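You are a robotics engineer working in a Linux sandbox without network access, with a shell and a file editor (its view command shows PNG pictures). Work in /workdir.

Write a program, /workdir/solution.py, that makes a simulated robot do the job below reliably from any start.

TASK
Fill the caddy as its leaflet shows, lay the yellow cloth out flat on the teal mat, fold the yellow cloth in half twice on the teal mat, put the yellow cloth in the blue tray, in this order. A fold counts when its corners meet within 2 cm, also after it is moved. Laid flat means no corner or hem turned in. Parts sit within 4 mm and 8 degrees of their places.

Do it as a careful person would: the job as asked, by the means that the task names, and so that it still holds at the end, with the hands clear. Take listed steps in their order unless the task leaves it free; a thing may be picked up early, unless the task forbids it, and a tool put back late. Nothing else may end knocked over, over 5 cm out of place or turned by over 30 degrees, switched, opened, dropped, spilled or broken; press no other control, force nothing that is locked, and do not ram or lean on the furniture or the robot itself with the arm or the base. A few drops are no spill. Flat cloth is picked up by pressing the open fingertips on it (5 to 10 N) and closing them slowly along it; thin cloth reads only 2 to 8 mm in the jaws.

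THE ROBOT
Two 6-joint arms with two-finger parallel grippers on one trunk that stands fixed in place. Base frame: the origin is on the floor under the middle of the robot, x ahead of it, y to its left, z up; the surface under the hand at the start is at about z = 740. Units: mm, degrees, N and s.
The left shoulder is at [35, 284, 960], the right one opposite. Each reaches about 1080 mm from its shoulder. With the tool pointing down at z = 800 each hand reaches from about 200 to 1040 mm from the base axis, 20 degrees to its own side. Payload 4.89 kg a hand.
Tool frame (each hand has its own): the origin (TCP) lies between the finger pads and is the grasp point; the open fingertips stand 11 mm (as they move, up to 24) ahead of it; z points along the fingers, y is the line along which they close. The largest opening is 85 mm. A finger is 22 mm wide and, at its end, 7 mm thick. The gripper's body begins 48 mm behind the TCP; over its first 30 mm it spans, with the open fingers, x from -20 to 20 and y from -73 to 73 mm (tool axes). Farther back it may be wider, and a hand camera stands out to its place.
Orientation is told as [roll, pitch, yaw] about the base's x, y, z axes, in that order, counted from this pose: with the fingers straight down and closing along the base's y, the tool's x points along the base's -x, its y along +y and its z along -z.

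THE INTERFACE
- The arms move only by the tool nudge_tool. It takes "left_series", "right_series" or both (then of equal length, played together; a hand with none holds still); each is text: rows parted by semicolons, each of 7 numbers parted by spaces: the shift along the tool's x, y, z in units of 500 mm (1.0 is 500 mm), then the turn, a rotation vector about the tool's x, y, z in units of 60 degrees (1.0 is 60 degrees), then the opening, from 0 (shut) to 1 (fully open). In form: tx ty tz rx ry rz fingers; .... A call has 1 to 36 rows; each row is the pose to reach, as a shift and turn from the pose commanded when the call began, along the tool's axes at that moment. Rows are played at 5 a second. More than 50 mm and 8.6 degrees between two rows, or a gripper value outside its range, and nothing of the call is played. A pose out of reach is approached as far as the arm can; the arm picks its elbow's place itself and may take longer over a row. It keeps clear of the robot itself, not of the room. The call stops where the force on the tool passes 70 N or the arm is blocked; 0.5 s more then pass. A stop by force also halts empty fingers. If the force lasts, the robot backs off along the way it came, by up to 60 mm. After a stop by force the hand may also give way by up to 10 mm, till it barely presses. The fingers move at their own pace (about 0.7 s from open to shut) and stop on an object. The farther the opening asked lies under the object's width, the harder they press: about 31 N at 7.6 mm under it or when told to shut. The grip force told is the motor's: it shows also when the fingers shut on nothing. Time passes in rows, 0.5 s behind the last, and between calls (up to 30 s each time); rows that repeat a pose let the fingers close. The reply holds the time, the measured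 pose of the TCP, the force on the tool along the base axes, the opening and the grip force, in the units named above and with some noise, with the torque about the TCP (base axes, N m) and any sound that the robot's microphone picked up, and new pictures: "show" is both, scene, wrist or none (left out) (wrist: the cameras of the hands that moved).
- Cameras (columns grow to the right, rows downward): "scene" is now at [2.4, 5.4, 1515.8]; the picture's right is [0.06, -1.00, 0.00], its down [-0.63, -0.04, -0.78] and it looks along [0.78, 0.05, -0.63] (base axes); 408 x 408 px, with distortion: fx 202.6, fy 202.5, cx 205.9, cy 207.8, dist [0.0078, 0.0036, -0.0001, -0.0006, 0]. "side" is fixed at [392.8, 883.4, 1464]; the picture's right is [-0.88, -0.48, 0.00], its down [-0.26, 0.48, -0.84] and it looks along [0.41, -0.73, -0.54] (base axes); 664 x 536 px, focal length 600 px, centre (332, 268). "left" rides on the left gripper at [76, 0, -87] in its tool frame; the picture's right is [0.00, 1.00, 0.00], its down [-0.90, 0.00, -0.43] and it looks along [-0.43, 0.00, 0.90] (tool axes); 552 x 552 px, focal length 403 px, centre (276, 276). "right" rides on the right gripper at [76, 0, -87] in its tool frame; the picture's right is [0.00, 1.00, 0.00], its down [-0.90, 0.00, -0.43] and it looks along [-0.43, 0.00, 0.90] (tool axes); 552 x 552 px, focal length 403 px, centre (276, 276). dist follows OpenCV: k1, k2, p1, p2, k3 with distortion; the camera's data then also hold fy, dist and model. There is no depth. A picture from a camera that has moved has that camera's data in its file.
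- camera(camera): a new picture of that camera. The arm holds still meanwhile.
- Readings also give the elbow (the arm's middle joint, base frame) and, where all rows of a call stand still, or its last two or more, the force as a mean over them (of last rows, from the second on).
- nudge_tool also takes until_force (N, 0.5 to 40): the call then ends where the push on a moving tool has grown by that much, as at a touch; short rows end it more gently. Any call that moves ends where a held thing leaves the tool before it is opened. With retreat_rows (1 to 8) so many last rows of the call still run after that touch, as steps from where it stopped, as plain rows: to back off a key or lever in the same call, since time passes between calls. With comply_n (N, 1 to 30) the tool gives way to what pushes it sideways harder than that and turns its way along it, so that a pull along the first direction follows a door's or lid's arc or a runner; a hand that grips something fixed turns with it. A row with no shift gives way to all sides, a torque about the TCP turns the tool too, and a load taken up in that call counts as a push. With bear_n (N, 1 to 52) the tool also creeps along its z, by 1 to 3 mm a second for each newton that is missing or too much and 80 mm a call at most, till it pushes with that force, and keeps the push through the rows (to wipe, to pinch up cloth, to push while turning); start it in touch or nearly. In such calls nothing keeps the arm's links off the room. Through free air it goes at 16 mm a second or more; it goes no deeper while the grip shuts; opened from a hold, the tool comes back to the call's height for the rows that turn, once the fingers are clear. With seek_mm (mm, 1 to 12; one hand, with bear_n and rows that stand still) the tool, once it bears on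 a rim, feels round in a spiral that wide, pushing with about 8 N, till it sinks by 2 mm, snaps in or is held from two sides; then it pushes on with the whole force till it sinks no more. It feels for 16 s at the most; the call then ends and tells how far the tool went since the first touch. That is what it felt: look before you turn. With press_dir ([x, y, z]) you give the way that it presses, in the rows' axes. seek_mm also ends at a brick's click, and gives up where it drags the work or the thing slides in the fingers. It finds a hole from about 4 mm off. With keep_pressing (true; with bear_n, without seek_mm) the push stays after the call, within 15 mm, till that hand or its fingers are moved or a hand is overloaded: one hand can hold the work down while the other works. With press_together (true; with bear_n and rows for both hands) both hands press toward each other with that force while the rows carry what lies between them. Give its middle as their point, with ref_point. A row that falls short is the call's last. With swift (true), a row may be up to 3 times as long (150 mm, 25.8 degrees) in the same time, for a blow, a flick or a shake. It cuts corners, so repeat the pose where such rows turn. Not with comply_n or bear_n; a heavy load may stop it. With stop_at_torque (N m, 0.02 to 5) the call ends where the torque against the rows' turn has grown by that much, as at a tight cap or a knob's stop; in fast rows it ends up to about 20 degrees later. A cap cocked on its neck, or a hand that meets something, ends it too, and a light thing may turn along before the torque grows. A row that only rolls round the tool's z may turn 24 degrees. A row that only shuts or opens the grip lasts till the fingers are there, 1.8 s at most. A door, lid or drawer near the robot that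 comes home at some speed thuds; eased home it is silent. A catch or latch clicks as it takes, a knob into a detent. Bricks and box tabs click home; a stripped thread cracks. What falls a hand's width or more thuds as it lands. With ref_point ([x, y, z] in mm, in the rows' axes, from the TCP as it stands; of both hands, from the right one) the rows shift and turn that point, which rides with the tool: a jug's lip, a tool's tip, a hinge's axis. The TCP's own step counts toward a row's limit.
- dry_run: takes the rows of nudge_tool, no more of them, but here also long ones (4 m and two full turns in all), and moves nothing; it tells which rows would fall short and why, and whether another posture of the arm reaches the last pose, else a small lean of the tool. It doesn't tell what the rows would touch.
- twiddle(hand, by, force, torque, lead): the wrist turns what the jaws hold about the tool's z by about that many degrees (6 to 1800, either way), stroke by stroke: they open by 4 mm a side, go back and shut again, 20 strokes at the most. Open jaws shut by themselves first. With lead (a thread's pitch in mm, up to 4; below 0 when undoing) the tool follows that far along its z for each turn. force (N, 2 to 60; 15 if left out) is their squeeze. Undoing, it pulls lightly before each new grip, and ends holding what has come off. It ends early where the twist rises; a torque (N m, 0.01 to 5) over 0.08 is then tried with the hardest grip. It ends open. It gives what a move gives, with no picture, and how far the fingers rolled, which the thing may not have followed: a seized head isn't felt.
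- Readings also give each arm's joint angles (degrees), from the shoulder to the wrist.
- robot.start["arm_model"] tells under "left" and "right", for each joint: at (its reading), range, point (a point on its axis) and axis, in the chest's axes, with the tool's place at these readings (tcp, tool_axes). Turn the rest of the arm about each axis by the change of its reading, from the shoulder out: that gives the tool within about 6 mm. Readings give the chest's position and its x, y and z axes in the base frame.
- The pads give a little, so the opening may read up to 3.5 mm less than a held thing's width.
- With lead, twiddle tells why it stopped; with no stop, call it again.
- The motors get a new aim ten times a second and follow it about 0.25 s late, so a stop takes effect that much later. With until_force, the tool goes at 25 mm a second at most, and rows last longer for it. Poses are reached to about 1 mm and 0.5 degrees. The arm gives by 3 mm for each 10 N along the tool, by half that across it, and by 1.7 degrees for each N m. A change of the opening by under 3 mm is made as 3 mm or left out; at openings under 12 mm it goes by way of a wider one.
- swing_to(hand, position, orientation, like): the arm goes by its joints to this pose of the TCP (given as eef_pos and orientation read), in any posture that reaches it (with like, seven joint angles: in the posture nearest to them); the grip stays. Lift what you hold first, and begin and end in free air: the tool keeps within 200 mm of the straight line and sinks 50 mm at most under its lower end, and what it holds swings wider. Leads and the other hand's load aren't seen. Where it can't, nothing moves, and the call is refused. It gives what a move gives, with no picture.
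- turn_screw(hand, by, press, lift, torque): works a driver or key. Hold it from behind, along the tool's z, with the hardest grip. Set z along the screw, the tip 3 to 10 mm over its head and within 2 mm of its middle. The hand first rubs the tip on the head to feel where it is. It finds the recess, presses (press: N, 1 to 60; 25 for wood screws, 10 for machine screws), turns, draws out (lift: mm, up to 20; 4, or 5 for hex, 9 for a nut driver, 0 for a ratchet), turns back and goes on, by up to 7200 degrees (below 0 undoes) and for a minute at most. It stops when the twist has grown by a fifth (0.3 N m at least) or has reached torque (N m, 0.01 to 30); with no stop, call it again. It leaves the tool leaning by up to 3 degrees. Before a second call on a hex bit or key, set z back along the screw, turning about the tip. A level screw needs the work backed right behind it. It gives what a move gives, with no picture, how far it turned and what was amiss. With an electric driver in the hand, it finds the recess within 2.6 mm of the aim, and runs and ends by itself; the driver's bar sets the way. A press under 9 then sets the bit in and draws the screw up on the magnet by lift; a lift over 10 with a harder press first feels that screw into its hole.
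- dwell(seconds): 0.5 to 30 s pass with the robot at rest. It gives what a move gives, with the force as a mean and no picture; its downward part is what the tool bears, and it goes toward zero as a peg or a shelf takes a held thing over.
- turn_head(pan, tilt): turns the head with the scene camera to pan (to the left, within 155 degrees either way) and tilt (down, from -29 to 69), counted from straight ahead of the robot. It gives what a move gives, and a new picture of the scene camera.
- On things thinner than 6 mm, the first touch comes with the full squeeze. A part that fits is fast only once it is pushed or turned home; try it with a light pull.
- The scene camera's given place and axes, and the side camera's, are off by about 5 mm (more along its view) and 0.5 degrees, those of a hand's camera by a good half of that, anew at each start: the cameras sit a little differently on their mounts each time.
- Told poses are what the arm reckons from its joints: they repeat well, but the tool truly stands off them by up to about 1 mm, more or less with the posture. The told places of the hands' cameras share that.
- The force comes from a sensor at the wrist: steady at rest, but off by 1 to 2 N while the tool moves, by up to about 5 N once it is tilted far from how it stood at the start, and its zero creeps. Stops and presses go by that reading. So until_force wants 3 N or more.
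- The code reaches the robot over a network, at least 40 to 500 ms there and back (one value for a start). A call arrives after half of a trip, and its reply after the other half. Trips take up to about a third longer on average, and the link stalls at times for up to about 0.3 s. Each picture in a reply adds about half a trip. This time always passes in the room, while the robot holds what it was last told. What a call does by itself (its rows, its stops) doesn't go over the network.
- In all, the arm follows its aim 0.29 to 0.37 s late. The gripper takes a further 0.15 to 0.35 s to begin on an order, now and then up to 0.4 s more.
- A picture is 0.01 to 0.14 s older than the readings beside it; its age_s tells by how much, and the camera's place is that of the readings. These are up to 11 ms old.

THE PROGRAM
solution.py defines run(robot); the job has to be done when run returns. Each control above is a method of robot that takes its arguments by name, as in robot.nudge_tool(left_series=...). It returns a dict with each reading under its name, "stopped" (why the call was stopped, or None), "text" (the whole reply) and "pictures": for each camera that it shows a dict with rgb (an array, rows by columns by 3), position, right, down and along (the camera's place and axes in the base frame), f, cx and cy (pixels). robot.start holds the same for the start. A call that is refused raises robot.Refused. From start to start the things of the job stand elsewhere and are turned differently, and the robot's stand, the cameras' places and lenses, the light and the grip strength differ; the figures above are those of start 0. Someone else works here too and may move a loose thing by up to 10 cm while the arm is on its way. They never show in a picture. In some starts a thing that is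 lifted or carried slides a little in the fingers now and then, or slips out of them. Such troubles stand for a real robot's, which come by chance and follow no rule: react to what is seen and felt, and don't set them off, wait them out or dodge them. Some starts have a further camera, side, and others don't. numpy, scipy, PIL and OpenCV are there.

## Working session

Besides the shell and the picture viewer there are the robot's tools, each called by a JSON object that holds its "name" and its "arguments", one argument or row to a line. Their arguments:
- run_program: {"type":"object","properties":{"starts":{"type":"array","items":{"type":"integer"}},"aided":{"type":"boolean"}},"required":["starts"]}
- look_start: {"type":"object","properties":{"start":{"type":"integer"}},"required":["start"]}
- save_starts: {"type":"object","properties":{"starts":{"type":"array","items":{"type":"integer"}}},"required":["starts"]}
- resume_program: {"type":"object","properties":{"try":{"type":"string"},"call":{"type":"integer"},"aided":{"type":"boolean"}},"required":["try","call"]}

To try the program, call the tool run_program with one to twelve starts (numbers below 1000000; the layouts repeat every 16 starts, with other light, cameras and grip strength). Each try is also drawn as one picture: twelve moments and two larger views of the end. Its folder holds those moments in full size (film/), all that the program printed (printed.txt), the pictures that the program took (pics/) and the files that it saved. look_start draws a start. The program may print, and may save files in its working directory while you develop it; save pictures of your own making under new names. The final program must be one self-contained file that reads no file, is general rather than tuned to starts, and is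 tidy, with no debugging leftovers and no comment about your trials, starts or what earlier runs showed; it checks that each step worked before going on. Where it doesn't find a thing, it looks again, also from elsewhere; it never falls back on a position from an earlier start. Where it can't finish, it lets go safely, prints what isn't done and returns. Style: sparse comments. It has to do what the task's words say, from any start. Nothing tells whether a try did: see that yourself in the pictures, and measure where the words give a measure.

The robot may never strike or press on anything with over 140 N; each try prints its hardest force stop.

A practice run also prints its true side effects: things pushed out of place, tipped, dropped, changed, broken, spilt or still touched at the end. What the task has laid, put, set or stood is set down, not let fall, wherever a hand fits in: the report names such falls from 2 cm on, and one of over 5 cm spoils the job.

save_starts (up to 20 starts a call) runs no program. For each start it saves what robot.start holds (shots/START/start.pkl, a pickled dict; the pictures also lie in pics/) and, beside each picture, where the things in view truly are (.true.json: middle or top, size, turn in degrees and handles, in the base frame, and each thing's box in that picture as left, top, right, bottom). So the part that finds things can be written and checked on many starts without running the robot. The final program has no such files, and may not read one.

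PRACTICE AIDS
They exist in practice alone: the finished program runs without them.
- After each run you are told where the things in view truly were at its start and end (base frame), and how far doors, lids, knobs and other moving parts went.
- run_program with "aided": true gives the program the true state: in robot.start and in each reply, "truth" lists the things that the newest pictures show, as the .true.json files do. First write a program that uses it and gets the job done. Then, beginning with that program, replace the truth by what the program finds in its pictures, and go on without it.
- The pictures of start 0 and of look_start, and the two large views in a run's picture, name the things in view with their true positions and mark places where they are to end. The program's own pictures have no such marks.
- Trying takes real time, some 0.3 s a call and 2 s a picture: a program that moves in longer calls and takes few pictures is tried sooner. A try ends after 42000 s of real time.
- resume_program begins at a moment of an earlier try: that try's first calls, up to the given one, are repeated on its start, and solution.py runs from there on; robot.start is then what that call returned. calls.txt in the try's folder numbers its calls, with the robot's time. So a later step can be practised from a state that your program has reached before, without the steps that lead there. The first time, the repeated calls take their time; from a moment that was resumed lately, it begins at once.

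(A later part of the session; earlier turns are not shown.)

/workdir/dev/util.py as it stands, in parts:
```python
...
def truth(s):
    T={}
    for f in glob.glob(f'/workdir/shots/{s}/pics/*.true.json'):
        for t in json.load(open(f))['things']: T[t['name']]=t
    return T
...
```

```bash
cd /workdir && cat src/a_base.py src/c_rig.py src/d_bench.py
```

```text
"""Fills the pouring caddy, then spreads the yellow cloth, folds it twice and lays it in the tray."""
import contextlib
import copy
import functools
import itertools

import cv2
import numpy as np
from scipy import ndimage
from scipy.optimize import least_squares
from scipy.spatial.transform import Rotation

UP = np.array([0.0, 0.0, 1.0])
TOOL_DOWN = np.diag([-1.0, 1.0, -1.0])
HANDS = ("left", "right")


class Trouble(Exception):
    """A step that cannot be finished."""


class Setback(Exception):
    """A step on the cloth that went wrong and can be begun again."""


# ---------------------------------------------------------------- geometry

def norm(v):
    return float(np.linalg.norm(v))


def unit(v):
    return np.asarray(v, float) / max(norm(v), 1e-9)


def wrap(angle, period=360.0):
    return (angle + period / 2) % period - period / 2


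def heading(v):
    return float(np.degrees(np.arctan2(v[1], v[0])))


def toward(angle):
    return np.array([np.cos(np.radians(angle)), np.sin(np.radians(angle))])


def left_of(v):
    return np.array([-v[1], v[0]])


def at(xy, z):
    return np.array([xy[0], xy[1], z], float)


def turn(axis, angle):
    return Rotation.from_rotvec(unit(axis) * np.radians(angle)).as_matrix()


def spin(angle):
    c, s = toward(angle)
    return np.array([[c, -s, 0.0], [s, c, 0.0], [0.0, 0.0, 1.0]])


def pose_of(position, yaw=0.0, lean=0.0, bank=0.0):
    """A tool pose. A positive lean points the fingers along yaw, away from the hand's camera."""
    return np.array([*position, yaw, lean, bank], float)


def axes_of(pose):
    return Rotation.from_euler("xyz", [pose[5], -pose[4], pose[3]], degrees=True).as_matrix() @ TOOL_DOWN


def pose_with(position, axes):
    bank, pitch, yaw = Rotation.from_matrix(axes @ TOOL_DOWN).as_euler("xyz", degrees=True)
    return pose_of(position, yaw, -pitch, bank)


def shifted(pose, shift):
    return np.r_[pose[:3] + np.asarray(shift, float), pose[3:]]


def backed(pose, by):
    return shifted(pose, -by * axes_of(pose)[:, 2])


def at_height(pose, z):
    return np.r_[pose[:2], z, pose[3:]]


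def stand(xy, z, yaw=0.0):
    """Where a thing is: the middle of its foot, its yaw, and its tilt about the base's x and y."""
    return np.array([xy[0], xy[1], z, yaw, 0.0, 0.0], float)


def tilt_of(where):
    return Rotation.from_rotvec([where[4], where[5], 0.0], degrees=True).as_matrix()


def placed(points, where):
    return np.asarray(points, float) @ (tilt_of(where) @ spin(where[3])).T + where[:3]


def own_axes(points, where):
    return (np.asarray(points, float)[..., :2] - where[:2]) @ spin(where[3])[:2, :2]


def circle(radius, z, n=36, centre=(0.0, 0.0)):
    a = np.arange(n) * 2 * np.pi / n
    return np.c_[centre[0] + radius * np.cos(a), centre[1] + radius * np.sin(a), np.full(n, float(z))]


def oblong(length, width, z, n=48, power=4.0, centre=(0.0, 0.0)):
    a = (np.arange(n) + 0.5) * 2 * np.pi / n
    c, s = np.cos(a) * length ** 0.7, np.sin(a) * width ** 0.7
    k = (np.abs(2 * c / length) ** power + np.abs(2 * s / width) ** power) ** (-1 / power)
    return np.c_[centre[0] + c * k, centre[1] + s * k, np.full(n, float(z))]


def rectangle(length, width, z, n=1, margin=0.0):
    corners = np.array([[1, 1], [-1, 1], [-1, -1], [1, -1], [1, 1]]) * [length / 2, width / 2]
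    shares = np.linspace(margin, 1 - margin, n, endpoint=margin > 0)[:, None]
    xy = np.vstack([a + shares * (b - a) for a, b in zip(corners, corners[1:])])
    return np.c_[xy, np.full(len(xy), float(z))]


def disc(inner, outer, z):
    return np.vstack([circle(r, z, int(2 * r) + 4) for r in np.linspace(inner, outer, int((outer - inner) / 3) + 2)])


def sheet_of(length, width, z, n=14):
    x, y = np.meshgrid(np.linspace(-0.5, 0.5, n) * length, np.linspace(-0.5, 0.5, n) * width)
    return np.c_[x.ravel(), y.ravel(), np.full(n * n, float(z))]


# ---------------------------------------------------------------- arms

SHORT = "the arm falls short"


class Arm:
    """Closed-form reach of one arm, from the model that the robot gives."""

    def __init__(self, start, hand):
        model = start["arm_model"][hand]
        p = np.array(model["point"], float)
        across = np.array(model["axis"][1], float)
        self.base = p[0] + start["chest position"]
        self.length = sum(norm(v - across * (v @ across)) for v in (p[3] - p[1], p[4] - p[3]))
        self.offset = float((p[5] - p[0]) @ across)
        self.wrist = abs(float((p[6] - p[5]) @ model["axis"][5]))
        self.tool = abs(float((model["tcp"] - p[5]) @ model["axis"][6]))

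    def bearing(self, position):
        w = np.asarray(position[:2]) - self.base[:2]
        return heading(w) - np.degrees(np.arcsin(np.clip(self.offset / max(norm(w), 1.0), -1, 1)))

    def solve(self, pose):
        """The arm's spare length, and the wrist's roll, at this pose."""
        axes = axes_of(pose)
        centre = pose[:3] - self.tool * axes[:, 2]
        out = at(toward(self.bearing(centre)), 0.0)
        across = np.cross(UP, out)
        link = unit(np.cross(axes[:, 2], across))
        joint = centre - self.base - self.wrist * link
        roll = np.degrees(np.arctan2(np.cross(link, axes[:, 0]) @ axes[:, 2], -link @ axes[:, 0]))
        return self.length - np.hypot(joint @ out, joint[2]), roll

    def reaches(self, *poses, spare=6.0):
        return all(left >= spare and abs(roll) <= 166 for left, roll in map(self.solve, poses))

    def drawn_in(self, pose, by):
        return shifted(pose, at(-by * unit(pose[:2] - self.base[:2]), 0))

    def within(self, pose, spare):
        """The pose, drawn toward the shoulder till the arm has this much length to spare."""
        while self.solve(pose)[0] < spare and norm(pose[:2] - self.base[:2]) > 400:
            pose = self.drawn_in(pose, max(1.0, spare - self.solve(pose)[0]))
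        return pose

    def unwound(self, pose):
        """The same pose, its yaw counted so that going straight to it stays in the wrist's range."""
        bearing = self.bearing(pose[:3] - self.tool * axes_of(pose)[:, 2])
        roll = self.solve(pose)[1]
        return np.r_[pose[:3], bearing + roll + wrap(pose[3] - bearing - roll), pose[4:]]


class Rig:
    """Moves the hands through poses given in the base frame."""

    def __init__(self, robot):
        self.robot = robot
        self.reply = robot.start
        self.arms = {hand: Arm(robot.start, hand) for hand in HANDS}
        self.gaps = {hand: min(WIDE, self.gap(hand)) for hand in HANDS}
        self.mounts = {}
        self.gains = {name: white_gains(picture) for name, picture in robot.start["pictures"].items()}

    def pose(self, hand):
        roll, pitch, yaw = self.reply[hand + "_orientation"]
        return self.arms[hand].unwound(pose_of(self.reply[hand + "_eef_pos"], yaw, -pitch, roll))

    def gap(self, hand):
        return float(self.reply[hand + "_finger_gap"])

    def force(self, hand):
        return np.array(self.reply[hand + "_wrist_force"], float)

    def play(self, rows, **options):
        """Plays rows of (pose, gap) for one hand or both; returns why the robot stopped, if it did."""
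        total, done = len(next(iter(rows.values()))), 0
        while done < total:
            origin = {hand: self.pose(hand) for hand in rows}
            count = min(36, total - done)
            while count > 1 and any(norm(r[done + count - 1][0][3:] - origin[h][3:]) > 165 for h, r in rows.items()):
                count -= 1
            series = {}
            for hand, own in rows.items():
                axes = axes_of(origin[hand])
                lines = []
                for pose, gap in own[done:done + count]:
                    shift = axes.T @ (pose[:3] - origin[hand][:3]) / 500
                    rotation = Rotation.from_matrix(axes.T @ axes_of(pose)).as_rotvec(degrees=True) / 60
                    lines.append(" ".join(f"{v:.5f}" for v in (*shift, *rotation, np.clip(gap / WIDE, 0, 1))))
                    self.gaps[hand] = gap
                series[hand + "_series"] = ";".join(lines)
            try:
                self.reply = self.robot.nudge_tool(**series, **options)
            except self.robot.Refused as refusal:
                return str(refusal)
            done += count
            if self.reply["stopped"]:
                return self.reply["stopped"]
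            if "bear_n" not in options and any(norm(self.pose(h)[:3] - r[done - 1][0][:3]) > 14 for h, r in rows.items()):
                return SHORT
        return None

    def move(self, paths, step=36.0, gaps=None, settle=1, **options):
        """Moves through the poses of each hand's path, leg by leg, the hands keeping time."""
        here = {hand: self.pose(hand) for hand in paths}
        rows = {hand: [] for hand in paths}
        gaps = {**self.gaps, **(gaps or {})}
        for leg in zip(*paths.values()):
            goal = {hand: self.arms[hand].unwound(pose) for hand, pose in zip(paths, leg)}
            n = int(max(max(norm(goal[h][:3] - here[h][:3]) / step,
                            np.abs(goal[h][3:] - here[h][3:]).sum() / 7.5) for h in paths)) + 1
            for hand in paths:
                between = [self.arms[hand].within(p, 4) for p in np.linspace(here[hand], goal[hand], n + 1)[1:-1]]
                rows[hand] += [(p, gaps[hand]) for p in between + [goal[hand]]]
            here = goal
        return self.play({hand: r + r[-1:] * settle for hand, r in rows.items()}, **options)

    def go(self, hand, *poses, gap=None, **options):
        return self.move({hand: poses}, gaps=None if gap is None else {hand: gap}, **options)

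    def grip(self, gaps, rows=3, **options):
        """Takes the fingers evenly to these openings while the hands stand still."""
        return self.play({hand: [(self.pose(hand), g) for g in np.r_[np.linspace(self.gaps[hand], gap, rows + 1)[1:], gap]]
                          for hand, gap in gaps.items()}, **options)

    def view(self, camera, picture=None):
        picture = picture or self.robot.camera(camera=camera)["pictures"][camera]
        gains = self.gains[camera] if camera in self.gains else white_gains(picture)
        return View(picture, gains, self.mounts.get(camera), self.gap(camera) if camera in HANDS else None)


# ---------------------------------------------------------------- the work bench

@functools.lru_cache(maxsize=None)
def hand_balls(gap):
    """Balls (x, y, z, radius) in tool axes that cover the hand and its camera."""
    points = np.vstack([(a + b) / 2 for block in gripper_blocks(gap)[:4]
                        for a, b in itertools.combinations_with_replacement(block, 2)])
    points = np.unique(np.rint(points), axis=0)
    return np.vstack([np.c_[points, np.zeros(len(points))], [0, 0, -95, 45], [0, 0, -160, 48],
                      [*(CAMERA + [5, 0, -15]), 32], [45, 0, -115, 22], [-50, 0, -125, 30]])


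def eye_pose(target, distance, yaw, lean, above=6.0):
    """The tool pose whose camera sees the target at this distance, some degrees above the picture's middle."""
    axes = axes_of(pose_of((0, 0, 0), yaw, lean))
    along = axes @ turn([0, 1, 0], above - CAMERA_TILT) @ UP
    return pose_of(target - distance * along - axes @ CAMERA, yaw, lean)


class Bench:
    """What is known of the table, and how to get about over it."""

    def __init__(self, robot):
        self.rig = Rig(robot)
        self.table = 740.0
        self.mat = self.caddy = self.block = self.tray = self.edge = None
        self.parts = [Part("mould", "purple")] + [Part(kind, colour) for kind in RINGS for colour in ("white", "pink")]
        self.holds = {}

    def on_mat(self, x, y, z=0.0):
        return placed([x, y, z], self.mat)

    def ground(self, xy):
        if self.caddy is not None and (np.abs(own_axes(xy, self.caddy)) < (115, 85)).all():
            return self.table + CADDY_FLOOR
        return self.table + MAT_HEIGHT * (np.abs(own_axes(xy, self.mat)).max() < MAT_SIDE / 2 + 12)

    def columns(self, skip=None):
        """What stands in the way, as upright cylinders (x, y, top, radius)."""
        found = [np.c_[placed(part.columns[:, :3], part.where), part.columns[:, 3]]
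                 for part in self.parts if part.where is not None and part is not skip]
        if self.caddy is not None:
            rings = np.array([(side * x, y, z, r) for x, y, _, r, z in RINGS.values() for side in (-1, 1)])
            found.append(np.c_[placed(rings[:, :3], self.caddy), rings[:, 3]])
            found.append(np.c_[placed(sheet_of(170, 110, CADDY_FLOOR + 4, 4), self.caddy), np.full(16, 38)])
        if self.block is not None:
            found.append(np.c_[placed([(x, 0, 35) for x in (-28, 0, 28)], self.block), np.full(3, 32)])
        if self.tray is not None:
            found.append(np.c_[placed(rectangle(212, 212, TRAY_RIM, 14), self.tray), np.full(56, 8)])
        return np.vstack(found + [[0, 0, 0, 0]])

    def clearance(self, poses, gap, skip=None, load=None):
        """The least room, at each pose, between the hand with its load and what stands on the table."""
        balls = hand_balls(round(gap))
        if load is not None:
            balls = np.vstack([balls, np.c_[load, np.zeros(len(load))]])
        columns, room = self.columns(skip), []
        for pose in poses:
            points = balls[:, :3] @ axes_of(pose).T + pose[:3]
            near = columns[(np.linalg.norm(columns[:, :2] - pose[:2], axis=1) < 260) | (columns[:, 3] == 0)]
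            beside = np.linalg.norm(points[:, None, :2] - near[:, :2], axis=2) - near[:, 3]
            free = np.maximum(beside, points[:, None, 2] - near[:, 2]).min(1)
            if self.mat is not None:
                # The leaflet leans back behind the mat.
                ahead, aside = (own_axes(points, self.mat) - (MAT_SIDE / 2 + 45, -110)).T
                free = np.minimum(free, np.maximum(0.9 * (0.45 * (points[:, 2] - self.table) - ahead), -aside))
            free = np.minimum(free, np.where(balls[:, 3] > 0, points[:, 2] - self.table, np.inf))
            room.append((free - balls[:, 3]).min())
        return np.array(room)

    def route(self, hand, goal, gap, skip=None, load=None):
        """The lowest of a few simple ways to the goal that stays in reach and clear of things."""
        arm = self.rig.arms[hand]
        start, goal = self.rig.pose(hand), arm.unwound(goal)
        need = min(14.0, self.clearance([start, goal], gap, skip, load).min() - 2)
        spare = min(4.0, arm.solve(start)[0] - 1)
        across = at(unit(spin(90)[:2, :2] @ (goal - start)[:2]), 0)
        lowest = min(start[2], goal[2])
        heights = [0.0, *np.arange(lowest + 20, max(lowest + 200, self.table + 300), 20)]
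        detours = ((0, 0), (60, 0), (0, 70), (0, -70), (130, 0), (220, 0))
        for room, z, (inward, aside) in itertools.product((need, need - 10), heights, detours):
            ends = [at_height(p, max(p[2], z)) for p in (start, goal)]
            ends = [p if arm.reaches(p, spare=spare) else arm.within(p, 8) for p in ends]
            vias = [shifted(arm.drawn_in(ends[0] + share * (ends[1] - ends[0]), inward), aside * across)
                    for share in (0.25, 0.75) if inward or aside]
            path = [start, ends[0], *vias, ends[1], goal]
            path = [b for a, b in zip(path, path[1:]) if norm(b - a) > 1e-6] or [goal]
            steps = [p for a, b in zip([start] + path, path) for p in np.linspace(a, b, int(norm(b - a) / 12) + 2)]
            if arm.reaches(*steps, spare=spare) and all(self.clearance([p], gap, skip, load)[0] >= room for p in steps):
                return path
        raise Trouble(f"no free way for the {hand} hand")

    def travel(self, hand, goal, gap=None, **options):
        """Takes a hand to the goal. One that holds a part keeps its grip."""
        hold = self.holds.get(hand)
        gap = self.rig.gaps[hand] if gap is None or hold else gap
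        path = self.route(hand, goal, max(gap, self.rig.gap(hand)), hold and hold.part, hold and hold.load())
        return self.rig.go(hand, *path, gap=gap, **options)

    def park(self, hand):
        """Takes a hand out of the other's way and out of the pictures."""
        arm = self.rig.arms[hand]
        side = np.sign(arm.base[1])
        y = side * np.clip(side * self.mat[1] + 420, 380, 620)
        goal = pose_of((540, y, self.table + 280), arm.bearing((540, y)))
        if norm(self.rig.pose(hand)[:3] - goal[:3]) > 30:
            self.travel(hand, goal, WIDE)

    def look(self, hand, xy, distance=330.0, roll=0.0, lean=0.0):
        """A picture of a place on the table, from as nearly this side and distance as the arm allows."""
        arm = self.rig.arms[hand]
        target, yaw = at(xy, self.table + 15), arm.bearing(xy) + roll
        tilts = [lean + more * np.sign(np.cos(np.radians(roll))) for more in (0, 7, 14, 21)]
        poses = [eye_pose(target, distance, yaw, tilt) for tilt in tilts]
        poses = [at_height(pose, max(pose[2], self.table + 150 + 90 * (hand in self.holds))) for pose in poses]
        pose = next((p for p in poses if arm.reaches(p, spare=15)), poses[-1])
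        self.travel(hand, arm.within(pose, 15), WIDE, settle=2)
        return self.rig.view(hand)

    def spot(self, shape, view, xy, span, least, supported=0.55, allowed=None, z=None):
        """Where the picture shows this shape within span of xy, or None."""
        best = (0.0, None)
        for where, score in shape.candidates([view], at(xy, self.table if z is None else z), span, allowed):
            if score >= least:
                where = shape.fit([view], where, reaches=(12, 7, 4, 2))
                support, seen = shape.support(view, where)
                if support > supported and seen > 0.45 and score * support * seen > best[0]:
                    best = (score * support * seen, where)
        return best[1]

    def search(self, name, finder, first, hands=HANDS):
        """Looks here and there over the table till the finder has its thing."""
        places = [(x, y) for y in (0, 220, 420, -220, -420, 620) for x in (-90, 90)]
        places = [self.on_mat(x, y)[:2] for x, y in places]
        for k, xy in enumerate([first, first] + sorted(places, key=lambda p: norm(p - first))):
            hand = max(hands, key=lambda h: 250 * (h == "left") - norm(xy - self.rig.arms[h].base[:2]))
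            self.park(other(hand))
            found = finder(self.look(hand, xy, 340, roll=(0, 70, -40)[min(k, 2)]), xy)
            if found is not None:
                return found
        raise Trouble(f"the {name} is nowhere to be seen")

    def find_mat(self):
        rig = self.rig
        views = [rig.view(name, picture) for name, picture in rig.robot.start["pictures"].items() if name != "side"]
        for pan in (0, 30, -30, None):
            where, score = next(MAT.candidates(views, np.array([800.0, 0.0, self.table]), 600))
            if score > 0.5:
                self.mat = stand(where, self.table, wrap(where[3], 90))
                return
            if pan is not None:
                views = [rig.view("scene", rig.robot.turn_head(pan=pan, tilt=42)["pictures"]["scene"])]
        raise Trouble("the teal mat is nowhere to be seen")

    def find_caddy(self, hands=HANDS):
        first = self.on_mat(50, 380)[:2] if self.caddy is None else self.caddy[:2]
        self.caddy = self.search("caddy", lambda view, xy: self.spot(CADDY, view, xy, 200, 0.5, 0.4), first, hands)

    def find_tray(self):
        first = self.on_mat(-90, -335)[:2] if self.tray is None else self.tray[:2]
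        self.tray = self.search("blue tray", lambda view, xy: self.spot(TRAY, view, xy, 200, 0.6), first, ["right"])

    def find_edge(self, views):
        """How far the table's near edge lies from the mat's middle."""
        steps = -MAT_SIDE / 2 - np.arange(6.0, 200.0)
        grid = np.stack(np.meshgrid(steps, np.arange(-180.0, 180.0, 6.0), [0.0]), -1)[:, :, 0]
        found = []
        for view in views:
            pixels = view.project(placed(grid, self.mat))
            pale, seen = view.sample(view.colour("white"), pixels) > 0.5, view.sample(view.clear, pixels) > 0.9
            for row, shown in zip(pale, seen):
                k = np.argmin(row)
                from_above = own_axes(view.place, self.mat)[0] > steps[k] + 5
                if k > 5 and from_above and shown[:k + 8].all() and not row[k:k + 8].any():
                    found.append(steps[k] + 0.5)
        return float(np.median(found)) if len(found) >= 10 else None

    def survey(self):
        """Finds the fixtures and measures how the hands' cameras sit."""
        rig = self.rig
        self.find_mat()
        for _ in range(3):
            self.find_caddy()
            views = [self.look("left", self.caddy[:2], *how)
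                     for how in ((225, 0, 0), (250, -75, -10), (270, -150, -20), (260, 110, -15))]
            mount, caddy = CADDY.calibrate(views, self.caddy, 1.0)
            if min(CADDY.support(view, caddy)[0] for view in views) > 0.8:
                break
        else:
            raise Trouble("the pictures of the caddy do not agree")
        rig.mounts["left"], self.caddy, self.table = mount, caddy, caddy[2]
        self.park("left")
        self.mat[2] = self.table
        views = [self.look("right", self.on_mat(x, y)[:2], *how)
                 for x, y, *how in ((-20, -20, 400, 0, 0), (-110, -110, 230, -100, -15),
                                    (-20, -40, 380, 150, -20), (-100, -110, 240, 60, -15))]
        self.mat = MAT.fit(views[:1], self.mat, reaches=(30, 14, 7, 3))
        rig.mounts["right"], mat = MAT.calibrate(views, self.mat, 0.1)
        self.mat = stand(mat, self.table, mat[3])
        self.edge = self.find_edge(views)
        if self.edge is None:
            first = self.on_mat(-MAT_SIDE / 2, 0)[:2]
            self.edge = self.search("table's edge", lambda view, _: self.find_edge([view]), first)
        self.find_tray()
        return views


def other(hand):
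    return HANDS[1 - HANDS.index(hand)]
```

```bash
cd /workdir && tail -22 runs/052_start6/log.txt | cut -c1-200; tail -14 runs/052_start6/calls.txt | cut -c1-200; cat dev/lg.sh; cat dev/f_lay.py
```

```text
[114 250s 222r] fallen (0.0, None) | 
[116 254s 225r] fallen (0.0, None) | 
[118 260s 230r] fallen ((1.25), [854.1, 471 , 739.8, -5.6, 0 , 0 ]) | 
[118 260s 230r] found white cup True [854.1 471 739.8 -5.6] | 
[118 260s 230r] truth [857.0, 469.0, 765.0], 84, -20.0) | 
[120 263s 233r] fallen ((1.25), [854.3, 471.2, 739.8, 354.3, 0 , 0 ]) | 
[120 263s 233r] found white cup True [854.3 471.2 739.8 354.3] | 
[120 263s 233r] truth [857.0, 469.0, 765.0], 84, -20.0) | 
[120 263s 233r] Traceback (most recent call last):
 File "solution.py", line 2172, in run
 Filler(bench).run(views)
 ~~~~~~~~~~~~~~~~~^^^^^^^
 File "solution.py", line 937, in run
 self.stand_up(fallen)
 ~~~~~~~~~~~~~^^^^^^^^
 File "solution.py", line 1139, in stand_up
 hand, grasp, lying, goal, yaw = self.plan_upright(part, [self.seat_of(part)] if to_seat else self.halfway(part))
 ~~~~~~~~~~~~~~~~~^^^^^^^^^^^^^^^^^^^^^^^^^^^^^^^^^^^^^^^^^^^^^^^^^^^^^^^^^^^^^^^
 File "solution.py", line 1098, in plan_upright
 raise Trouble(f"the {part.name} has fallen where it cannot be stood up")
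<run_path>.Trouble: the white cup has fallen where it cannot be stood up
 | 
107 238.6 s nudge_tool
108 238.8 s camera
109 242.4 s nudge_tool
110 242.7 s camera
111 246.0 s nudge_tool
112 246.2 s camera
113 250.5 s nudge_tool
114 250.7 s camera
115 253.8 s nudge_tool
116 254.1 s camera
117 259.8 s nudge_tool
118 260.0 s camera
119 263.3 s nudge_tool
120 263.5 s camera
#!/bin/bash
# lg.sh RUN "STARTS" PATTERN [width]
for s in $2; do echo "== $s"; grep -E "^\[[0-9]+ [0-9]+s [0-9]+r\] @*($3)" /workdir/runs/$1_start$s/log.txt | sed -E 's/stopped in row.*got/STOP/; s/ [0-9]+s [0-9]+r\]/]/; s/\(([01]\.[0-9]+)\)/\1/g; s/@//g' | cut -c1-${4:-220}; done
_bring = Filler.bring; _done = set(); _rng = np.random.default_rng()
def _set_up(self, part):
    bench, rig = self.bench, self.rig
    if part.name not in _done:
        _done.add(part.name)
        if part.kind == "mould":
            pot = bench.parts[int(_rng.choice([1, 3]))]
            goals = [stand(placed([8, s * (23.5 + pot.radius + 9), 0], part.where), part.where[2]) for s in (1, -1)]
            cols = bench.columns(pot); goals = [g for g in goals if (np.linalg.norm(cols[:, :2] - g[:2], axis=1) - cols[:, 3]).min() > pot.radius + 3]
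            plan = goals and self.plan("left", pot, goals)
            hold = plan and self.pick("left", pot, plan[2], plan[1])
            if hold: self.put(hold, plan[0], plan[3], False); note("CROWDED", pot.name, pot.where[:2], part.where[:4])
        elif part.kind == "pot":
            picks = self.holds("left", part, part.where, 42, 60, part.opening)
            if picks:
                hold = self.pick("left", part, part.where[3] + min(picks, key=picks.get), 42)
                for _ in range(300 if hold else 0):
                    xy = bench.on_mat(*_rng.uniform((-110, -60), (60, 170)))[:2]; cols = bench.columns(part)
                    pose = pose_of(at(xy, bench.table + 36), rig.arms["left"].bearing(xy) + _rng.uniform(-150, 150), -44)
                    if (np.linalg.norm(cols[:, :2] - xy, axis=1) - cols[:, 3]).min() > 60 and rig.arms["left"].reaches(pose, backed(pose, 70), spare=20) and bench.clearance([pose, backed(pose, 50)], 70, part).min() > 10:
                        bench.travel("left", shifted(pose, 25 * UP), step=24); rig.go("left", pose, step=8); rig.grip({"left": 62}, rows=1); rig.go("left", backed(pose, 60))
                        del bench.holds["left"]; part.where = stand(xy, bench.ground(xy)); note("DROPPED", part.name, xy, pose[3]); self.find(part); return
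    _bring(self, part)
Filler.bring = _set_up
_find = Filler.find
def _found(self, part):
    _find(self, part); t = next((t for t in _STATE["truth"] if t["name"].startswith(part.colour) and part.kind in t["name"] and "block" not in t["name"]), None)
    note("truth", t and (t["centre"], t["tilt"], t["yaw"]))
Filler.find = _found
```

View /workdir/runs/052_start6/pics/148_left.png

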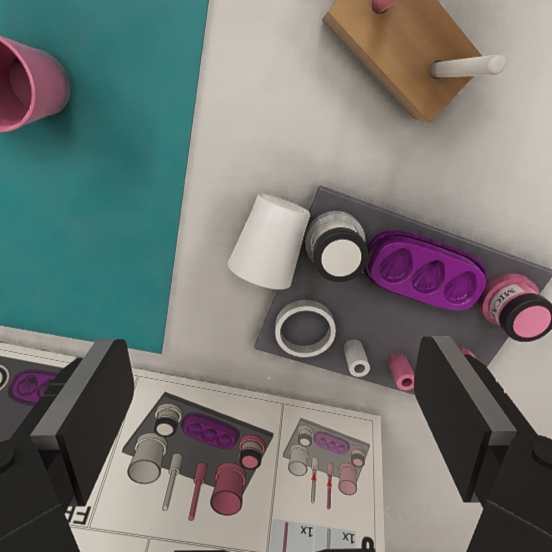

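```bash
cd /workdir && grep -nE '^\[(9[0-9]|10[0-9]|11[0-2]) ' runs/052_start6/log.txt | cut -c1-220; sed -n 95,108p runs/052_start6/calls.txt
```

```text
40:[90 200s 169r] gripped 42.0 23.8 None | 
41:[91 201s 170r] lifted 42.0 23.7 None | 
42:[93 209s 178r] carried 42.0 23.6 | 
43:[93 209s 178r] hold 1.0 [0.4 -0 0 0 0 0 ] | 
44:[93 209s 178r] caddy [1.7 -0.2 0 -0 ] [1 1] | 
45:[95 213s 182r] down [0.1 -0 0.1] [0 0.4 1 ] | 
46:[98 217s 188r] confirm True [0.2 0.2 0 0 ] | 
47:[98 217s 189r] bring white cup left True 0 350 394 [834.3 78.4 741.8 0 ] | 
48:[102 225s 196r] fallen (0.0, None) | 
49:[104 229s 200r] fallen (0.0, None) | 
50:[106 235s 206r] fallen (0.0, None) | 
51:[108 239s 210r] fallen (0.0, None) | 
52:[110 242s 214r] fallen (0.0, None) | 
53:[112 246s 217r] fallen (0.0, None) | 
95 213.2 s nudge_tool
96 214.9 s nudge_tool
97 217.2 s nudge_tool
98 217.4 s camera
99 222.6 s nudge_tool
100 222.8 s camera
101 225.0 s nudge_tool
102 225.3 s camera
103 229.3 s nudge_tool
104 229.5 s camera
105 235.2 s nudge_tool
106 235.5 s camera
107 238.6 s nudge_tool
108 238.8 s camera
```

```bash
cd /workdir && cat src/h_cloth.py src/i_run.py
```

```text
# ---------------------------------------------------------------- spreading, folding and putting away the cloth

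class Cloth:
    """The work on the cloth. It is taken by its faces where it has been made to stand over the table's edge."""

    TOP, OVERHANG, STANDOFF = MAT_HEIGHT + 1, 23.0, 3.0
    # How deep a hem lies in the jaws, and how far from its corners it is held for folding and for spreading.
    DEPTH, INSET, CLEAR = 9.0, 20.0, 42.0
    STEPS = ("the cloth is not laid flat", "it is not folded once", "it is not folded twice", "it is not in the tray")

    def __init__(self, bench):
        self.bench, self.rig, self.fingers = bench, bench.rig, Fingers(bench)
        self.edge = bench.edge
        self.lane = -np.clip(0.15 * bench.mat[1], -15, 30)
        self.xy = np.array([140.0, -320.0])
        self.misses, self.done, self.shoved = 0, 0, False

    def run(self):
        for _ in range(3):
            self.done = 0
            outline = self.spread()
            try:
                for step in (self.fold_once, self.fold_again, self.put_away):
                    self.done += 1
                    outline = step(outline)
                return
            except Setback as setback:
                note("@@SETBACK", setback)
                self.set_down()
        raise Trouble("the cloth went wrong three times")

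    # -- looking

    def outline(self, views, layers=1):
        outline = Outline(self.bench, views, self.xy, THICKNESS[layers])
        if not outline.found:
            raise Setback("the cloth is not where it was")
        return outline

    def find(self, layers=1):
        """The cloth's whole outline, wherever it lies, as the right hand sees it from two sides or more."""
        bench, arm, views = self.bench, self.rig.arms["right"], []

        def sighted(view, xy):
            outline = Outline(bench, [view], own_axes(xy, bench.mat), THICKNESS[layers])
            return outline.middle if outline.found else None

        bench.park("left")
        for yaw in (0, 90, -50, 140, 30):
            xy = bench.on_mat(*self.xy)[:2]
            views.append(bench.look("right", xy, 410, roll=yaw - arm.bearing(xy)))
            outline = Outline(bench, views, self.xy, THICKNESS[layers])
            if not outline.found:
                self.xy, views = bench.search("yellow cloth", sighted, xy), []
                bench.park("left")
            elif outline.whole and len(views) > 1:
                break
            else:
                self.xy = outline.middle if outline.whole else (outline.middle + outline.points[outline.cut].mean(0)) / 2
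        outline = self.outline(views, layers)
        self.xy = outline.middle
        note("@find", len(views), round(outline.share, 2), show=outline)
        return outline

    def watch(self, hands, x, y, span, bank):
        """What these hands see from well above the table, their cameras looking in from both sides."""
        fingers, ways = self.fingers, {}
        for hand in hands:
            side = OUTER[hand]
            own = y + side * span / 2
            if len(hands) == 1:
                own = side * max(side * own, side * fingers.tips(other(hand))[1] + 180)
            ways[hand] = [fingers.in_reach(hand, fingers.pose(Grip((x, own), 0.0, side, bank=bank), WIDE, 250))]
        if len(hands) > 1 and fingers.tips("left")[1] - fingers.tips("right")[1] < 150:
            ways = {h: [shifted(self.rig.pose(h), (0, 70 * OUTER[h], 40))] + way for h, way in ways.items()}
        stopped = self.rig.move(ways, gaps=dict.fromkeys(hands, WIDE), step=44, settle=3)
        fingers.check(stopped != SHORT and stopped)
        return {hand: self.rig.view(hand) for hand in hands}

    def watch_edge(self, hands, y, span):
        self.xy = np.array([self.edge + 120, y])
        return self.watch(hands, self.edge - 75, y, span, 25)

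    def see(self, xy, layers=1):
        """The outline of the cloth that has been laid down here."""
        self.xy = np.array(xy)
        outline = self.outline(self.watch(HANDS, xy[0] - 45, xy[1], 220, 10).values(), layers)
        note("@see", round(outline.share, 2), outline.whole, sides_of(outline.box())[:2], sides_of(outline.quad()).round(),
             [(round(c.angle), round(c.blunt), round(c.merit, 1)) for c in outline.corners], show=outline)
        self.xy = outline.middle
        return outline

    # -- taking

    def take_heap(self, outline):
        """Pinches the cloth near a tip that sticks out, and a little off the cloth's diagonal."""
        fingers = self.fingers
        gap = min(40.0 + 10 * self.misses, 70)
        tip = max(outline.points, key=lambda p: norm(p - outline.middle) - 0.5 * norm(p))
        near = outline.points[np.abs(np.linalg.norm(outline.points - tip, axis=1) - 50) < 3]
        inward = unit(near.mean(0) - tip)
        target = tip + (gap / 2 + 21) * inward - 14 * left_of(inward) * np.sign(left_of(inward)[0])
        spots = outline.origin + 4 * np.argwhere(outline.depths[::4, ::4] > 9)[:, ::-1]
        base = own_axes(self.rig.arms["right"].base, self.bench.mat)
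        best = (np.inf, None)
        for xy in sorted(spots, key=lambda p: norm(p - target)):
            if norm(xy - target) / 4 > best[0]:
                break
            for out in heading(xy - base) + np.array([90, 70, 110, 50, 130]):
                if outline.depth(np.array([xy + a * (gap / 2 + 3) * toward(out) for a in (-1, 1)])).min() > 5:
                    grip = Grip(xy, self.TOP, 1, out)
                    best = min(best, (fingers.orient("right", grip, gap) + norm(xy - target) / 4, grip), key=lambda b: b[0])
        grip = best[1]
        if grip is None:
            raise Trouble("the cloth is out of reach")
        seen = self.outline([fingers.hover("right", grip, 170)])
        note("@hover", tip, target, grip.place, seen.depth(grip.place[None]), norm(seen.middle - outline.middle), show=seen)
        if np.linalg.norm(seen.points - tip, axis=1).min() > 18 or seen.depth(grip.place[None])[0] < 4:
            raise Setback("the cloth is not where it was")
        if not fingers.pinch("right", grip, gap):
            self.misses += 1
            raise Setback("the fingers shut on nothing")
        away = unit(base - grip.place)
        grip = grip.but(out=heading(away), lean=0.0, side=np.sign(toward(grip.out + 90 * grip.side) @ left_of(away)))
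        fingers.sweep({"right": grip}, (30, 200, 0), (70, 410, 0), step=28, settle=0)

    def take_tip(self, hand, outline):
        """Takes the cloth by the tip that trails toward the robot. The other hand holds on, if there is room for it."""
        fingers, holder, slid = self.fingers, other(hand), False
        for _ in range(8):
            tip = outline.points[np.argmin(outline.points[:, 0])]
            missing = tip[0] - (self.edge - self.OVERHANG - 4)
            if slid and missing < 11:
                y = outline.points[np.abs(outline.points[:, 0] - tip[0] - 6) < 6, 1]
                grips = {hand: Grip((self.edge - self.STANDOFF, y[np.abs(y - tip[1]) < 25].mean()), 2.0, OUTER[hand])}
                fingers.clamp(grips)
                fingers.lift(grips)
                return
            row = np.c_[np.full(121, max(tip[0] + 46, self.edge + 16)), tip[1] + np.arange(-60, 61)]
            press = row[np.argmax(np.minimum(outline.depth(row), 18) - np.abs(row[:, 1] - tip[1]) / 10)]
            held, step, slid = fingers.tips(holder), missing if missing > 16 or slid else -50.0, False
            if fingers.holds(holder):
                step = step / np.ceil(abs(step) / 80)
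                grips = {holder: Grip(held, self.TOP, OUTER[holder], lean=10.0)}
                if norm(held[:2] - (step, 0) - press) < 165:
                    fingers.sweep(grips, (-20, self.lowest(moved(grips, (20, 0))), 0))
                    fingers.drop(holder)
                    self.bench.park(holder)
                    step = 0
                else:
                    fingers.sweep(grips, (step, held[2] - self.TOP, -15), settle=0)
                    step = max(step, 0)
            if step:
                fingers.slide({hand: Grip(press, self.TOP, -1, 90, lean=22.0)}, 12.0, np.array([-step, 0]))
                slid = step > 0
            outline = self.outline(self.watch_edge([hand], tip[1], 200).values())
            note("@tip", outline.points[:, 0].min() - self.edge, show=outline)
        raise Setback("the cloth does not slide")

    def slide_hem(self, left, right, overhang=None):
        """Slides the hem between these corners over the table's edge; returns its y."""
        middle, span, out = (left + right) / 2, norm(left - right), heading(left - right) + 90
        if overhang is None:
            # How far a drooping hem hangs cannot be seen, so it comes back onto the table first.
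            overhang = self.OVERHANG if min(left[0], right[0]) > self.edge - 8 else -25.0
        goal = np.array([self.edge - overhang, np.clip(middle[1], self.lane - 25, self.lane + 25)])
        behind = self.edge + 18 - min(goal[0], left[0], right[0])
        if span > 200:
            presses = {h: Grip(goal + (behind, side * (span / 2 - 42)), self.TOP, -1, 90) for h, side in OUTER.items()}
        else:
            if middle[0] + behind > -MAT_SIDE / 2 - 12:
                # Fingertips that step off the mat would drag the top layer alone.
                behind = 15 - MAT_SIDE / 2 - goal[0]
            presses = {"right": Grip(goal + (behind, 0), self.TOP, -1, 90)}
        self.slide_to(presses, goal, middle, out, 40.0 if span > 200 else 76.0)
        return goal[1]

    def slide_to(self, presses, goal, middle, out, gap):
        """Slides a hem from middle, facing out, to the goal, facing the robot. The presses are given at their end."""
        angle, end = wrap(180 - out), middle_of(presses)
        start = middle + spin(-angle)[:2, :2] @ (end - goal)
        self.fingers.slide(moved(presses, start - end, -angle), gap, end - start, angle)
        self.shoved = goal[0] < self.edge

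    def hem_at_edge(self, hands, y, inset, layers):
        """The grips for the hem near the table's edge, how far it stands over at each, and its ends."""
        views = self.watch_edge(hands, y, 220 * (len(hands) - 1))
        box = self.outline(views.values(), layers).box()
        own = {hand: self.outline([views.get(hand, views["right"])], layers) for hand in HANDS}
        corners = {hand: own[hand].tip_near(xy) for hand, xy in zip(HANDS, box)}
        lean = np.clip((250 + 2 * inset - norm(box[0] - box[1])) / 6, 0, 24) * (len(hands) - 1)
        grips = {hand: Grip((self.edge - self.STANDOFF, corners[hand][1] - OUTER[hand] * inset), 2.0, OUTER[hand], lean=lean)
                 for hand in hands}
        over = np.array([self.edge - own[hand].nearest_at(grip.place[1]) for hand, grip in grips.items()])
        note("@hem", over, [c.round() for c in corners.values()], show=own["left"], also=own["right"])
        ends = list(corners.values())
        if len(hands) > 1 and np.isfinite(over).all():
            ends = [np.array([self.edge - o, end[1]]) for o, end in zip(over, ends)]
        return grips, over, ends

    def take_hem(self, y, inset, layers):
        """Takes the hem that lies about the table's edge, this far in from its corners; returns the grips."""
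        fingers, stacked = self.fingers, layers > 2
        hands, aim = (["right"], self.OVERHANG + 4) if stacked else (HANDS, self.OVERHANG)
        for attempt in range(8):
            grips, over, ends = self.hem_at_edge(hands, y, inset, layers)
            least = aim - (4 if stacked else 16 if self.shoved else 10)
            if least < over.min() and over.max() < aim + 10 + 3 * stacked:
                fingers.clamp(grips)
                gaps = [self.rig.gap(hand) for hand in hands]
                shallow = stacked and gaps[0] < 2.35 and aim < self.OVERHANG + 10
                if all(map(fingers.holds, hands)) and max(gaps) < 6 and not shallow:
                    fingers.lift(grips)
                    return grips
                fingers.slip_out(grips)
                if max(gaps) >= 6:
                    # A crease that stands on end keeps the jaws from gripping the layers around it.
                    inset += 14 * (attempt + 1) * (-1) ** attempt
                elif stacked:
                    aim = self.OVERHANG + 11
                else:
                    aim, y = self.OVERHANG - 3, self.slide_hem(*ends, -25.0)
            else:
                y = self.slide_hem(*ends, aim if stacked or over.max() < 8 else None)
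        raise Setback("the hem cannot be taken")

    def set_down(self):
        """Lays on the mat whatever the hands may still hold, and frees them."""
        rig, fingers = self.rig, self.fingers
        for hand in HANDS:
            x, _, z = fingers.tips(hand)
            if rig.gaps[hand] == 0 and z < 85 and x > self.edge - 20:
                fingers.drop(hand)
        holding = [hand for hand in HANDS if rig.gaps[hand] == 0]
        for hand in HANDS:
            if hand not in holding:
                self.bench.park(hand)
        if holding:
            self.xy = np.array([60.0, self.lane])
            grips = abreast(self.xy, 170 * (len(holding) - 1), self.TOP)
            rig.move({h: [fingers.in_reach(h, fingers.pose(grips[h], 0, z)) for z in (fingers.tips(h)[2], 15)]
                      for h in holding}, step=20)
            fingers.drop(*holding)

    # -- spreading

    def lowest(self, grips):
        """How low the hands may go here."""
        return next((z for z in range(15, 150, 15)
                     if self.bench.clearance([self.fingers.pose(g, 50, z) for g in grips.values()], 50).min() > 15), 150)

    def trail(self, hands):
        """Hangs the cloth from these hands before the table, and draws it up over the edge; returns its y."""
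        fingers, front, self.shoved = self.fingers, np.array([self.edge - 55, self.lane - 15]), False
        if len(hands) == 1:
            hand, side = hands[0], OUTER[hands[0]]
            fingers.sweep({hand: Grip(front, self.TOP, side)}, (0, 410, 0), step=28)
            fingers.sweep({hand: Grip(front, self.TOP, side)}, (0, 220, 0), (-100, 120, 0), step=28, settle=0)
            fingers.sweep({hand: Grip(front + (370, side * 125), self.TOP, side, lean=10.0)}, (0, 90, -10))
            return front[1] + side * 35
        span = np.clip(norm(fingers.tips("left") - fingers.tips("right")) - 25, 170, 300)
        fingers.sweep(abreast(front, span, self.TOP, 25), (-120, 170, 15), (0, 320, 0), step=26)
        span = fingers.stretch(410)
        fingers.sweep(abreast(front, span, self.TOP, 25), (0, 305, 0), (-10, 190, 0), step=24, settle=0)
        grips = abreast(front + (370 if span < 305 else 300, 0), span, self.TOP, 10)
        height = self.lowest(grips)
        fingers.sweep(grips, (130, max(80, height), -5), (0, height, -5), step=18)
        return front[1]

    def open_out(self, outline):
        """The lowest tip of a hanging cloth is a corner; hung by that and one more spot, it is a neighbouring corner."""
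        fingers, hands = self.fingers, ["right"]
        self.take_heap(outline)
        for _ in range(8):
            y = self.trail(hands)
            if len(hands) > 1:
                fingers.drop(hands.pop(0))
            free = other(hands[0])
            outline = self.outline(self.watch_edge([free], y, 60).values())
            note("@trailed", round(outline.share, 2), outline.points[:, 0].min() - self.edge, outline.open_hem(), show=outline)
            if outline.open_hem():
                self.set_down()
                return y
            self.take_tip(free, outline)
            hands = [hand for hand in hands if fingers.holds(hand)] + [free]
        raise Setback("the cloth does not open out")

    def lay_flat(self, y):
        """Hangs the cloth by its near hem, with its side hems free to fall open, and lays it toward the robot."""
        fingers = self.fingers
        grips = self.take_hem(y, self.CLEAR, 1)
        middle, hang = np.array([-MAT_SIDE / 2 + 38, self.lane]), CLOTH_SIDE - self.DEPTH
        span = grips["left"].place[1] - grips["right"].place[1]
        fingers.sweep(abreast(middle, span, self.TOP, 8), (20, 190, 30), (-100, hang + 40, 15), step=26)
        grips = abreast(middle, fingers.stretch(span + 6), self.TOP, 8)
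        fingers.sweep(grips, (-130, hang + 40, 15), (-298, hang + 35, 25), (-300, hang + 7, 25), step=24, settle=4)
        fingers.sweep(grips, (-245, hang - 30, 25), (-120, 122, 35), (-25, 22, 50), (0, 8, 52), step=18)
        fingers.slip_out(grips)
        return self.see(middle + (CLOTH_SIDE / 2 - self.DEPTH, 0))

    def turn_over(self, y):
        """Brings the far hem to the front, so that the near one gets its turn to hang free."""
        self.take_hem(y, self.CLEAR, 1)
        y = self.trail(HANDS)
        self.fingers.drop(*HANDS)
        return y

    def spread(self):
        """Returns the outline of the flat cloth."""
        outline, lays = None, 0
        for _ in range(12):
            try:
                outline = outline or self.find()
                if np.abs(outline.points).max() < MAT_SIDE / 2 + 4 and outline.flat(lenience=max(0, lays - 1)):
                    return outline
                y = self.slide_hem(*outline.quad()[:2]) if outline.open_hem() else self.open_out(outline)
                if lays and outline.open_hem():
                    y = self.turn_over(y)
                outline, lays = self.lay_flat(y), lays + 1
            except Setback as setback:
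                note("@@SETBACK", setback)
                self.set_down()
                outline = None
        raise Trouble("the cloth will not lie flat")

    # -- folding

    def fold(self, y, layers, near, allowance=0.0):
        """Hangs the cloth by its near hem, draws half of it up over the table's edge and brings the hem back over that."""
        fingers, thickness = self.fingers, THICKNESS[layers]
        grips = self.take_hem(y, self.INSET, layers)
        offsets = {hand: np.array([-self.DEPTH, side * self.INSET]) for hand, side in OUTER.items()}
        hang, rest = CLOTH_SIDE - self.DEPTH, CLOTH_SIDE / 2 - self.DEPTH
        grips = {hand: grip.but(z=MAT_HEIGHT + thickness) for hand, grip in grips.items()}
        grips = moved(grips, (near + self.DEPTH, self.lane) - middle_of(grips))
        front = near + self.DEPTH - self.edge + 50
        fingers.sweep(grips, (front - 40, 190, 30), (front, hang + 25, 8), step=24, settle=3)
        fingers.sweep(grips, (front, hang - 35, 0), (-60, hang - 35, -5), (-rest - 28, rest + 8, -5),
                      (-rest + 25, rest - 4, -8), step=16, settle=3)
        lower = {}
        for hand, grip in grips.items():
            outline = self.outline([self.rig.view(hand)], layers)
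            corner = outline.corner_near(grip.place + offsets[hand], 55)
            note("@lower", hand, corner and (corner.tip - grip.place - offsets[hand], corner.tip, corner.merit), show=outline)
            if corner is None:
                raise Setback("the lower hem does not lie flat")
            lower[hand] = corner.tip
        upper = {hand: grip.place + offsets[hand] for hand, grip in grips.items()}
        angle = heading(lower["left"] - lower["right"]) - heading(upper["left"] - upper["right"])
        ends = np.mean([lower[h] - spin(angle)[:2, :2] @ offsets[h] for h in HANDS], 0) + (allowance, 0)
        grips = moved(grips, ends - middle_of(grips), angle)
        fingers.sweep(grips, (-rest + 30, rest - 8, 5), (-65, 90, 25), (-30, 48, 42), step=14)
        fingers.sweep(grips, (0, 9 + thickness, 50), step=10)
        note("@@placed", eyes=grips)
        fingers.slip_out(grips)
        outline = self.see(ends + (rest / 2, 0), 2 * layers)
        if np.abs(sides_of(outline.box())[:2] - (CLOTH_SIDE / layers, CLOTH_SIDE / 2)).max() > 35:
            raise Setback("the fold is not even")
        return outline

    def fold_once(self, flat):
        note("@FLAT")
        return self.fold(self.slide_hem(*flat.quad()[:2]), 1, -168.0)

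    def fold_again(self, strip):
        """Turns the doubled cloth so that one end stands over the edge, and folds it from there."""
        note("@FOLD1")
        box, goal = strip.box(), np.array([self.edge - self.OVERHANG, self.lane])
        near, ends = ("right", box[1:3]) if self.bench.mat[1] > 0 else ("left", box[[3, 0]])
        presses = {near: Grip(goal + (50, 0), self.TOP, -1, 90, 8), other(near): Grip(goal + (262, 0), self.TOP, -1, 90)}
        self.slide_to(presses, goal, ends.mean(0), heading(ends[0] - ends[1]) + 90, 64.0)
        # Two layers reach farther as they settle.
        return self.fold(goal[1], 2, -176.0, allowance=5.5)

    def put_away(self, stack):
        bench, fingers = self.bench, self.fingers
        note("@FOLD2")
        bench.park("left")
        fingers.slide({"right": Grip(stack.box().mean(0), self.TOP, -1, 0)}, 76.0, np.zeros(2), 180)
        grips = self.take_hem(stack.middle[1], CLOTH_SIDE / 4, 4)
        hang = CLOTH_SIDE / 2 - self.DEPTH
        fingers.sweep(grips, (-60, 110, 35), (-90, hang + 60, 10), settle=0)
        for _ in range(4):
            out, tray = 180 + wrap(bench.tray[3] - bench.mat[3], 90), own_axes(bench.tray, bench.mat)
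            grips = {"right": Grip(tray + 58 * toward(out), TRAY_FLOOR, -1, out)}
            fingers.sweep(grips, (-150, hang + 70, 10), step=26, settle=3)
            if self.tray_stands():
                break
        # The tray's far rim combs the free corners straight.
        fingers.sweep(grips, (-215, hang + 60, 10), (-215, hang - 8, 10), step=16)
        fingers.sweep(grips, (-130, hang - 12, 15), (-55, hang - 60, 25), (0, 12, 40), step=14)
        fingers.slip_out(grips, 0.9)
        self.xy = tray
        outline = self.find(4)
        note("@TRAY", sides_of(outline.box())[:2])
        rim = placed(np.c_[outline.points, np.zeros(len(outline.points))], bench.mat)
        if np.abs(own_axes(rim, bench.tray)).max() > TRAY_SIDE / 2 + 4:
            raise Setback("the cloth is not in the tray")
        if sides_of(outline.box()).max() > CLOTH_SIDE / 2 + 9.5:
            raise Setback("the layers have shifted")

    def tray_stands(self):
        """Looks past the hanging cloth at the tray, notes where it is, and tells whether it has stayed."""
        bench, view = self.bench, self.rig.view("right")
        view.clear *= cv2.dilate(view.colour("yellow"), np.ones((13, 13))) < 0.3
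        was = bench.tray
        fits = [TRAY.fit([view], where, reaches=(14, 7, 4, 2))
                for where, _ in TRAY.candidates([view], was[:3], 130)]
        best = max(fits, key=lambda where: np.prod(TRAY.support(view, where)))
        note("@tray", best - was, TRAY.support(view, best))
        if TRAY.support(view, best)[0] > 0.6:
            bench.tray = best
        return norm(bench.tray[:2] - was[:2]) < 8


def run(robot):
    bench = Bench(robot)
    filler, cloth = Filler(bench), None
    try:
        filler.run(bench.survey())
        cloth = Cloth(bench)
        cloth.run()
    except Exception as trouble:
        missing = [f"the {part.name} is not in the caddy" for part in bench.parts if not part.seated]
        print(f"Stopped: {trouble}. Not done:", "; ".join(missing + list(Cloth.STEPS[cloth.done if cloth else 0:])))
        with contextlib.suppress(Trouble):
            filler.let_go()
            if cloth:
                cloth.set_down()
    for hand in HANDS if bench.mat is not None else ():
        with contextlib.suppress(Trouble):
            bench.park(hand)
```

```bash
cd /workdir && python3 - <<'E'
import json
last=None
for l in open('runs/052_start6/truth.jsonl'):
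    d=json.loads(l)
    ts=d.get('truth') if isinstance(d,dict) else d
    for t in ts or []:
        if t['name'].startswith('white') and 'cup' in t['name']:
            s=(t['centre'],t.get('tilt'))
            if s!=last: print({k:v for k,v in d.items() if k!='truth'} if isinstance(d,dict) else '',s); last=s
E
sed -n 14,30p runs/052_start6/log.txt | cut -c1-160
```

```text
{'n': 3, 'name': 'camera', 'opts': {'camera': 'left'}, 'stopped': None, 'cam': {'left': [762.4, 540.2, 1075.4]}, 'say': []} ([688.0, 347.0, 773.0], 0)
{'n': 35, 'name': 'camera', 'opts': {'camera': 'left'}, 'stopped': None, 'cam': {'left': [858.8, 246.4, 914.1]}, 'say': []} ([935.0, 244.0, 797.0], 0)
{'n': 41, 'name': 'camera', 'opts': {'camera': 'left'}, 'stopped': None, 'cam': {'left': [857.4, 246.9, 947.6]}, 'say': []} ([934.0, 245.0, 773.0], 0)
{'n': 47, 'name': 'camera', 'opts': {'camera': 'left'}, 'stopped': None, 'cam': {'left': [634.6, 183.8, 915.5]}, 'say': []} ([709.0, 169.0, 797.0], 0)
{'n': 53, 'name': 'camera', 'opts': {'camera': 'left'}, 'stopped': None, 'cam': {'left': [891.0, 145.6, 906.1]}, 'say': []} ([710.0, 169.0, 773.0], 0)
{'n': 76, 'name': 'camera', 'opts': {'camera': 'left'}, 'stopped': None, 'cam': {'left': [801.8, 463.0, 911.2]}, 'say': []} ([857.0, 469.0, 765.0], 84)
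[47 106s 86r] hold 0.85 [0.3 -0.1 0 0 0 0 ] | 
[49 110s 89r] down [0.5 0 0.2] [-0.6 0.1 0.5] | 
[51 114s 92r] bring purple mould left True 9 460 444 [873.6 244.9 741.8 280.4] | 
[53 119s 96r] seen [-0.1 0.6 0 0.4] | 
[56 127s 103r] gripped 45.6 23.2 None | 
[57 128s 105r] lifted 45.6 22.6 None | 
[59 133s 113r] carried 45.6 23.2 | 
[59 133s 113r] hold 0.79 [0.3 -0.5 0 -0.1 0 0 ] | 
[59 133s 113r] caddy [-0.1 0.5 0 -0 ] [0.6 0.4] | 
[61 138s 119r] down [-0.1 0.1 0.1] [-0.1 -0.1 1.2] | 
[64 142s 123r] confirm True [-0.1 -0.1 0 0 ] | 
[68 150s 130r] found white pot False [724 64.8 741.8 0 ] | 
[68 150s 130r] truth [723.0, 63.0, 762.0], 0, -12.0) | 
[68 150s 130r] bring white pot left True 0 340 414 [724 64.8 741.8 0 ] | 
[70 154s 132r] seen [-0.3 -0.1 0 0 ] | 
[73 161s 137r] gripped 41.7 23.6 None | 
[74 163s 139r] lifted 41.7 23.7 None | 
```

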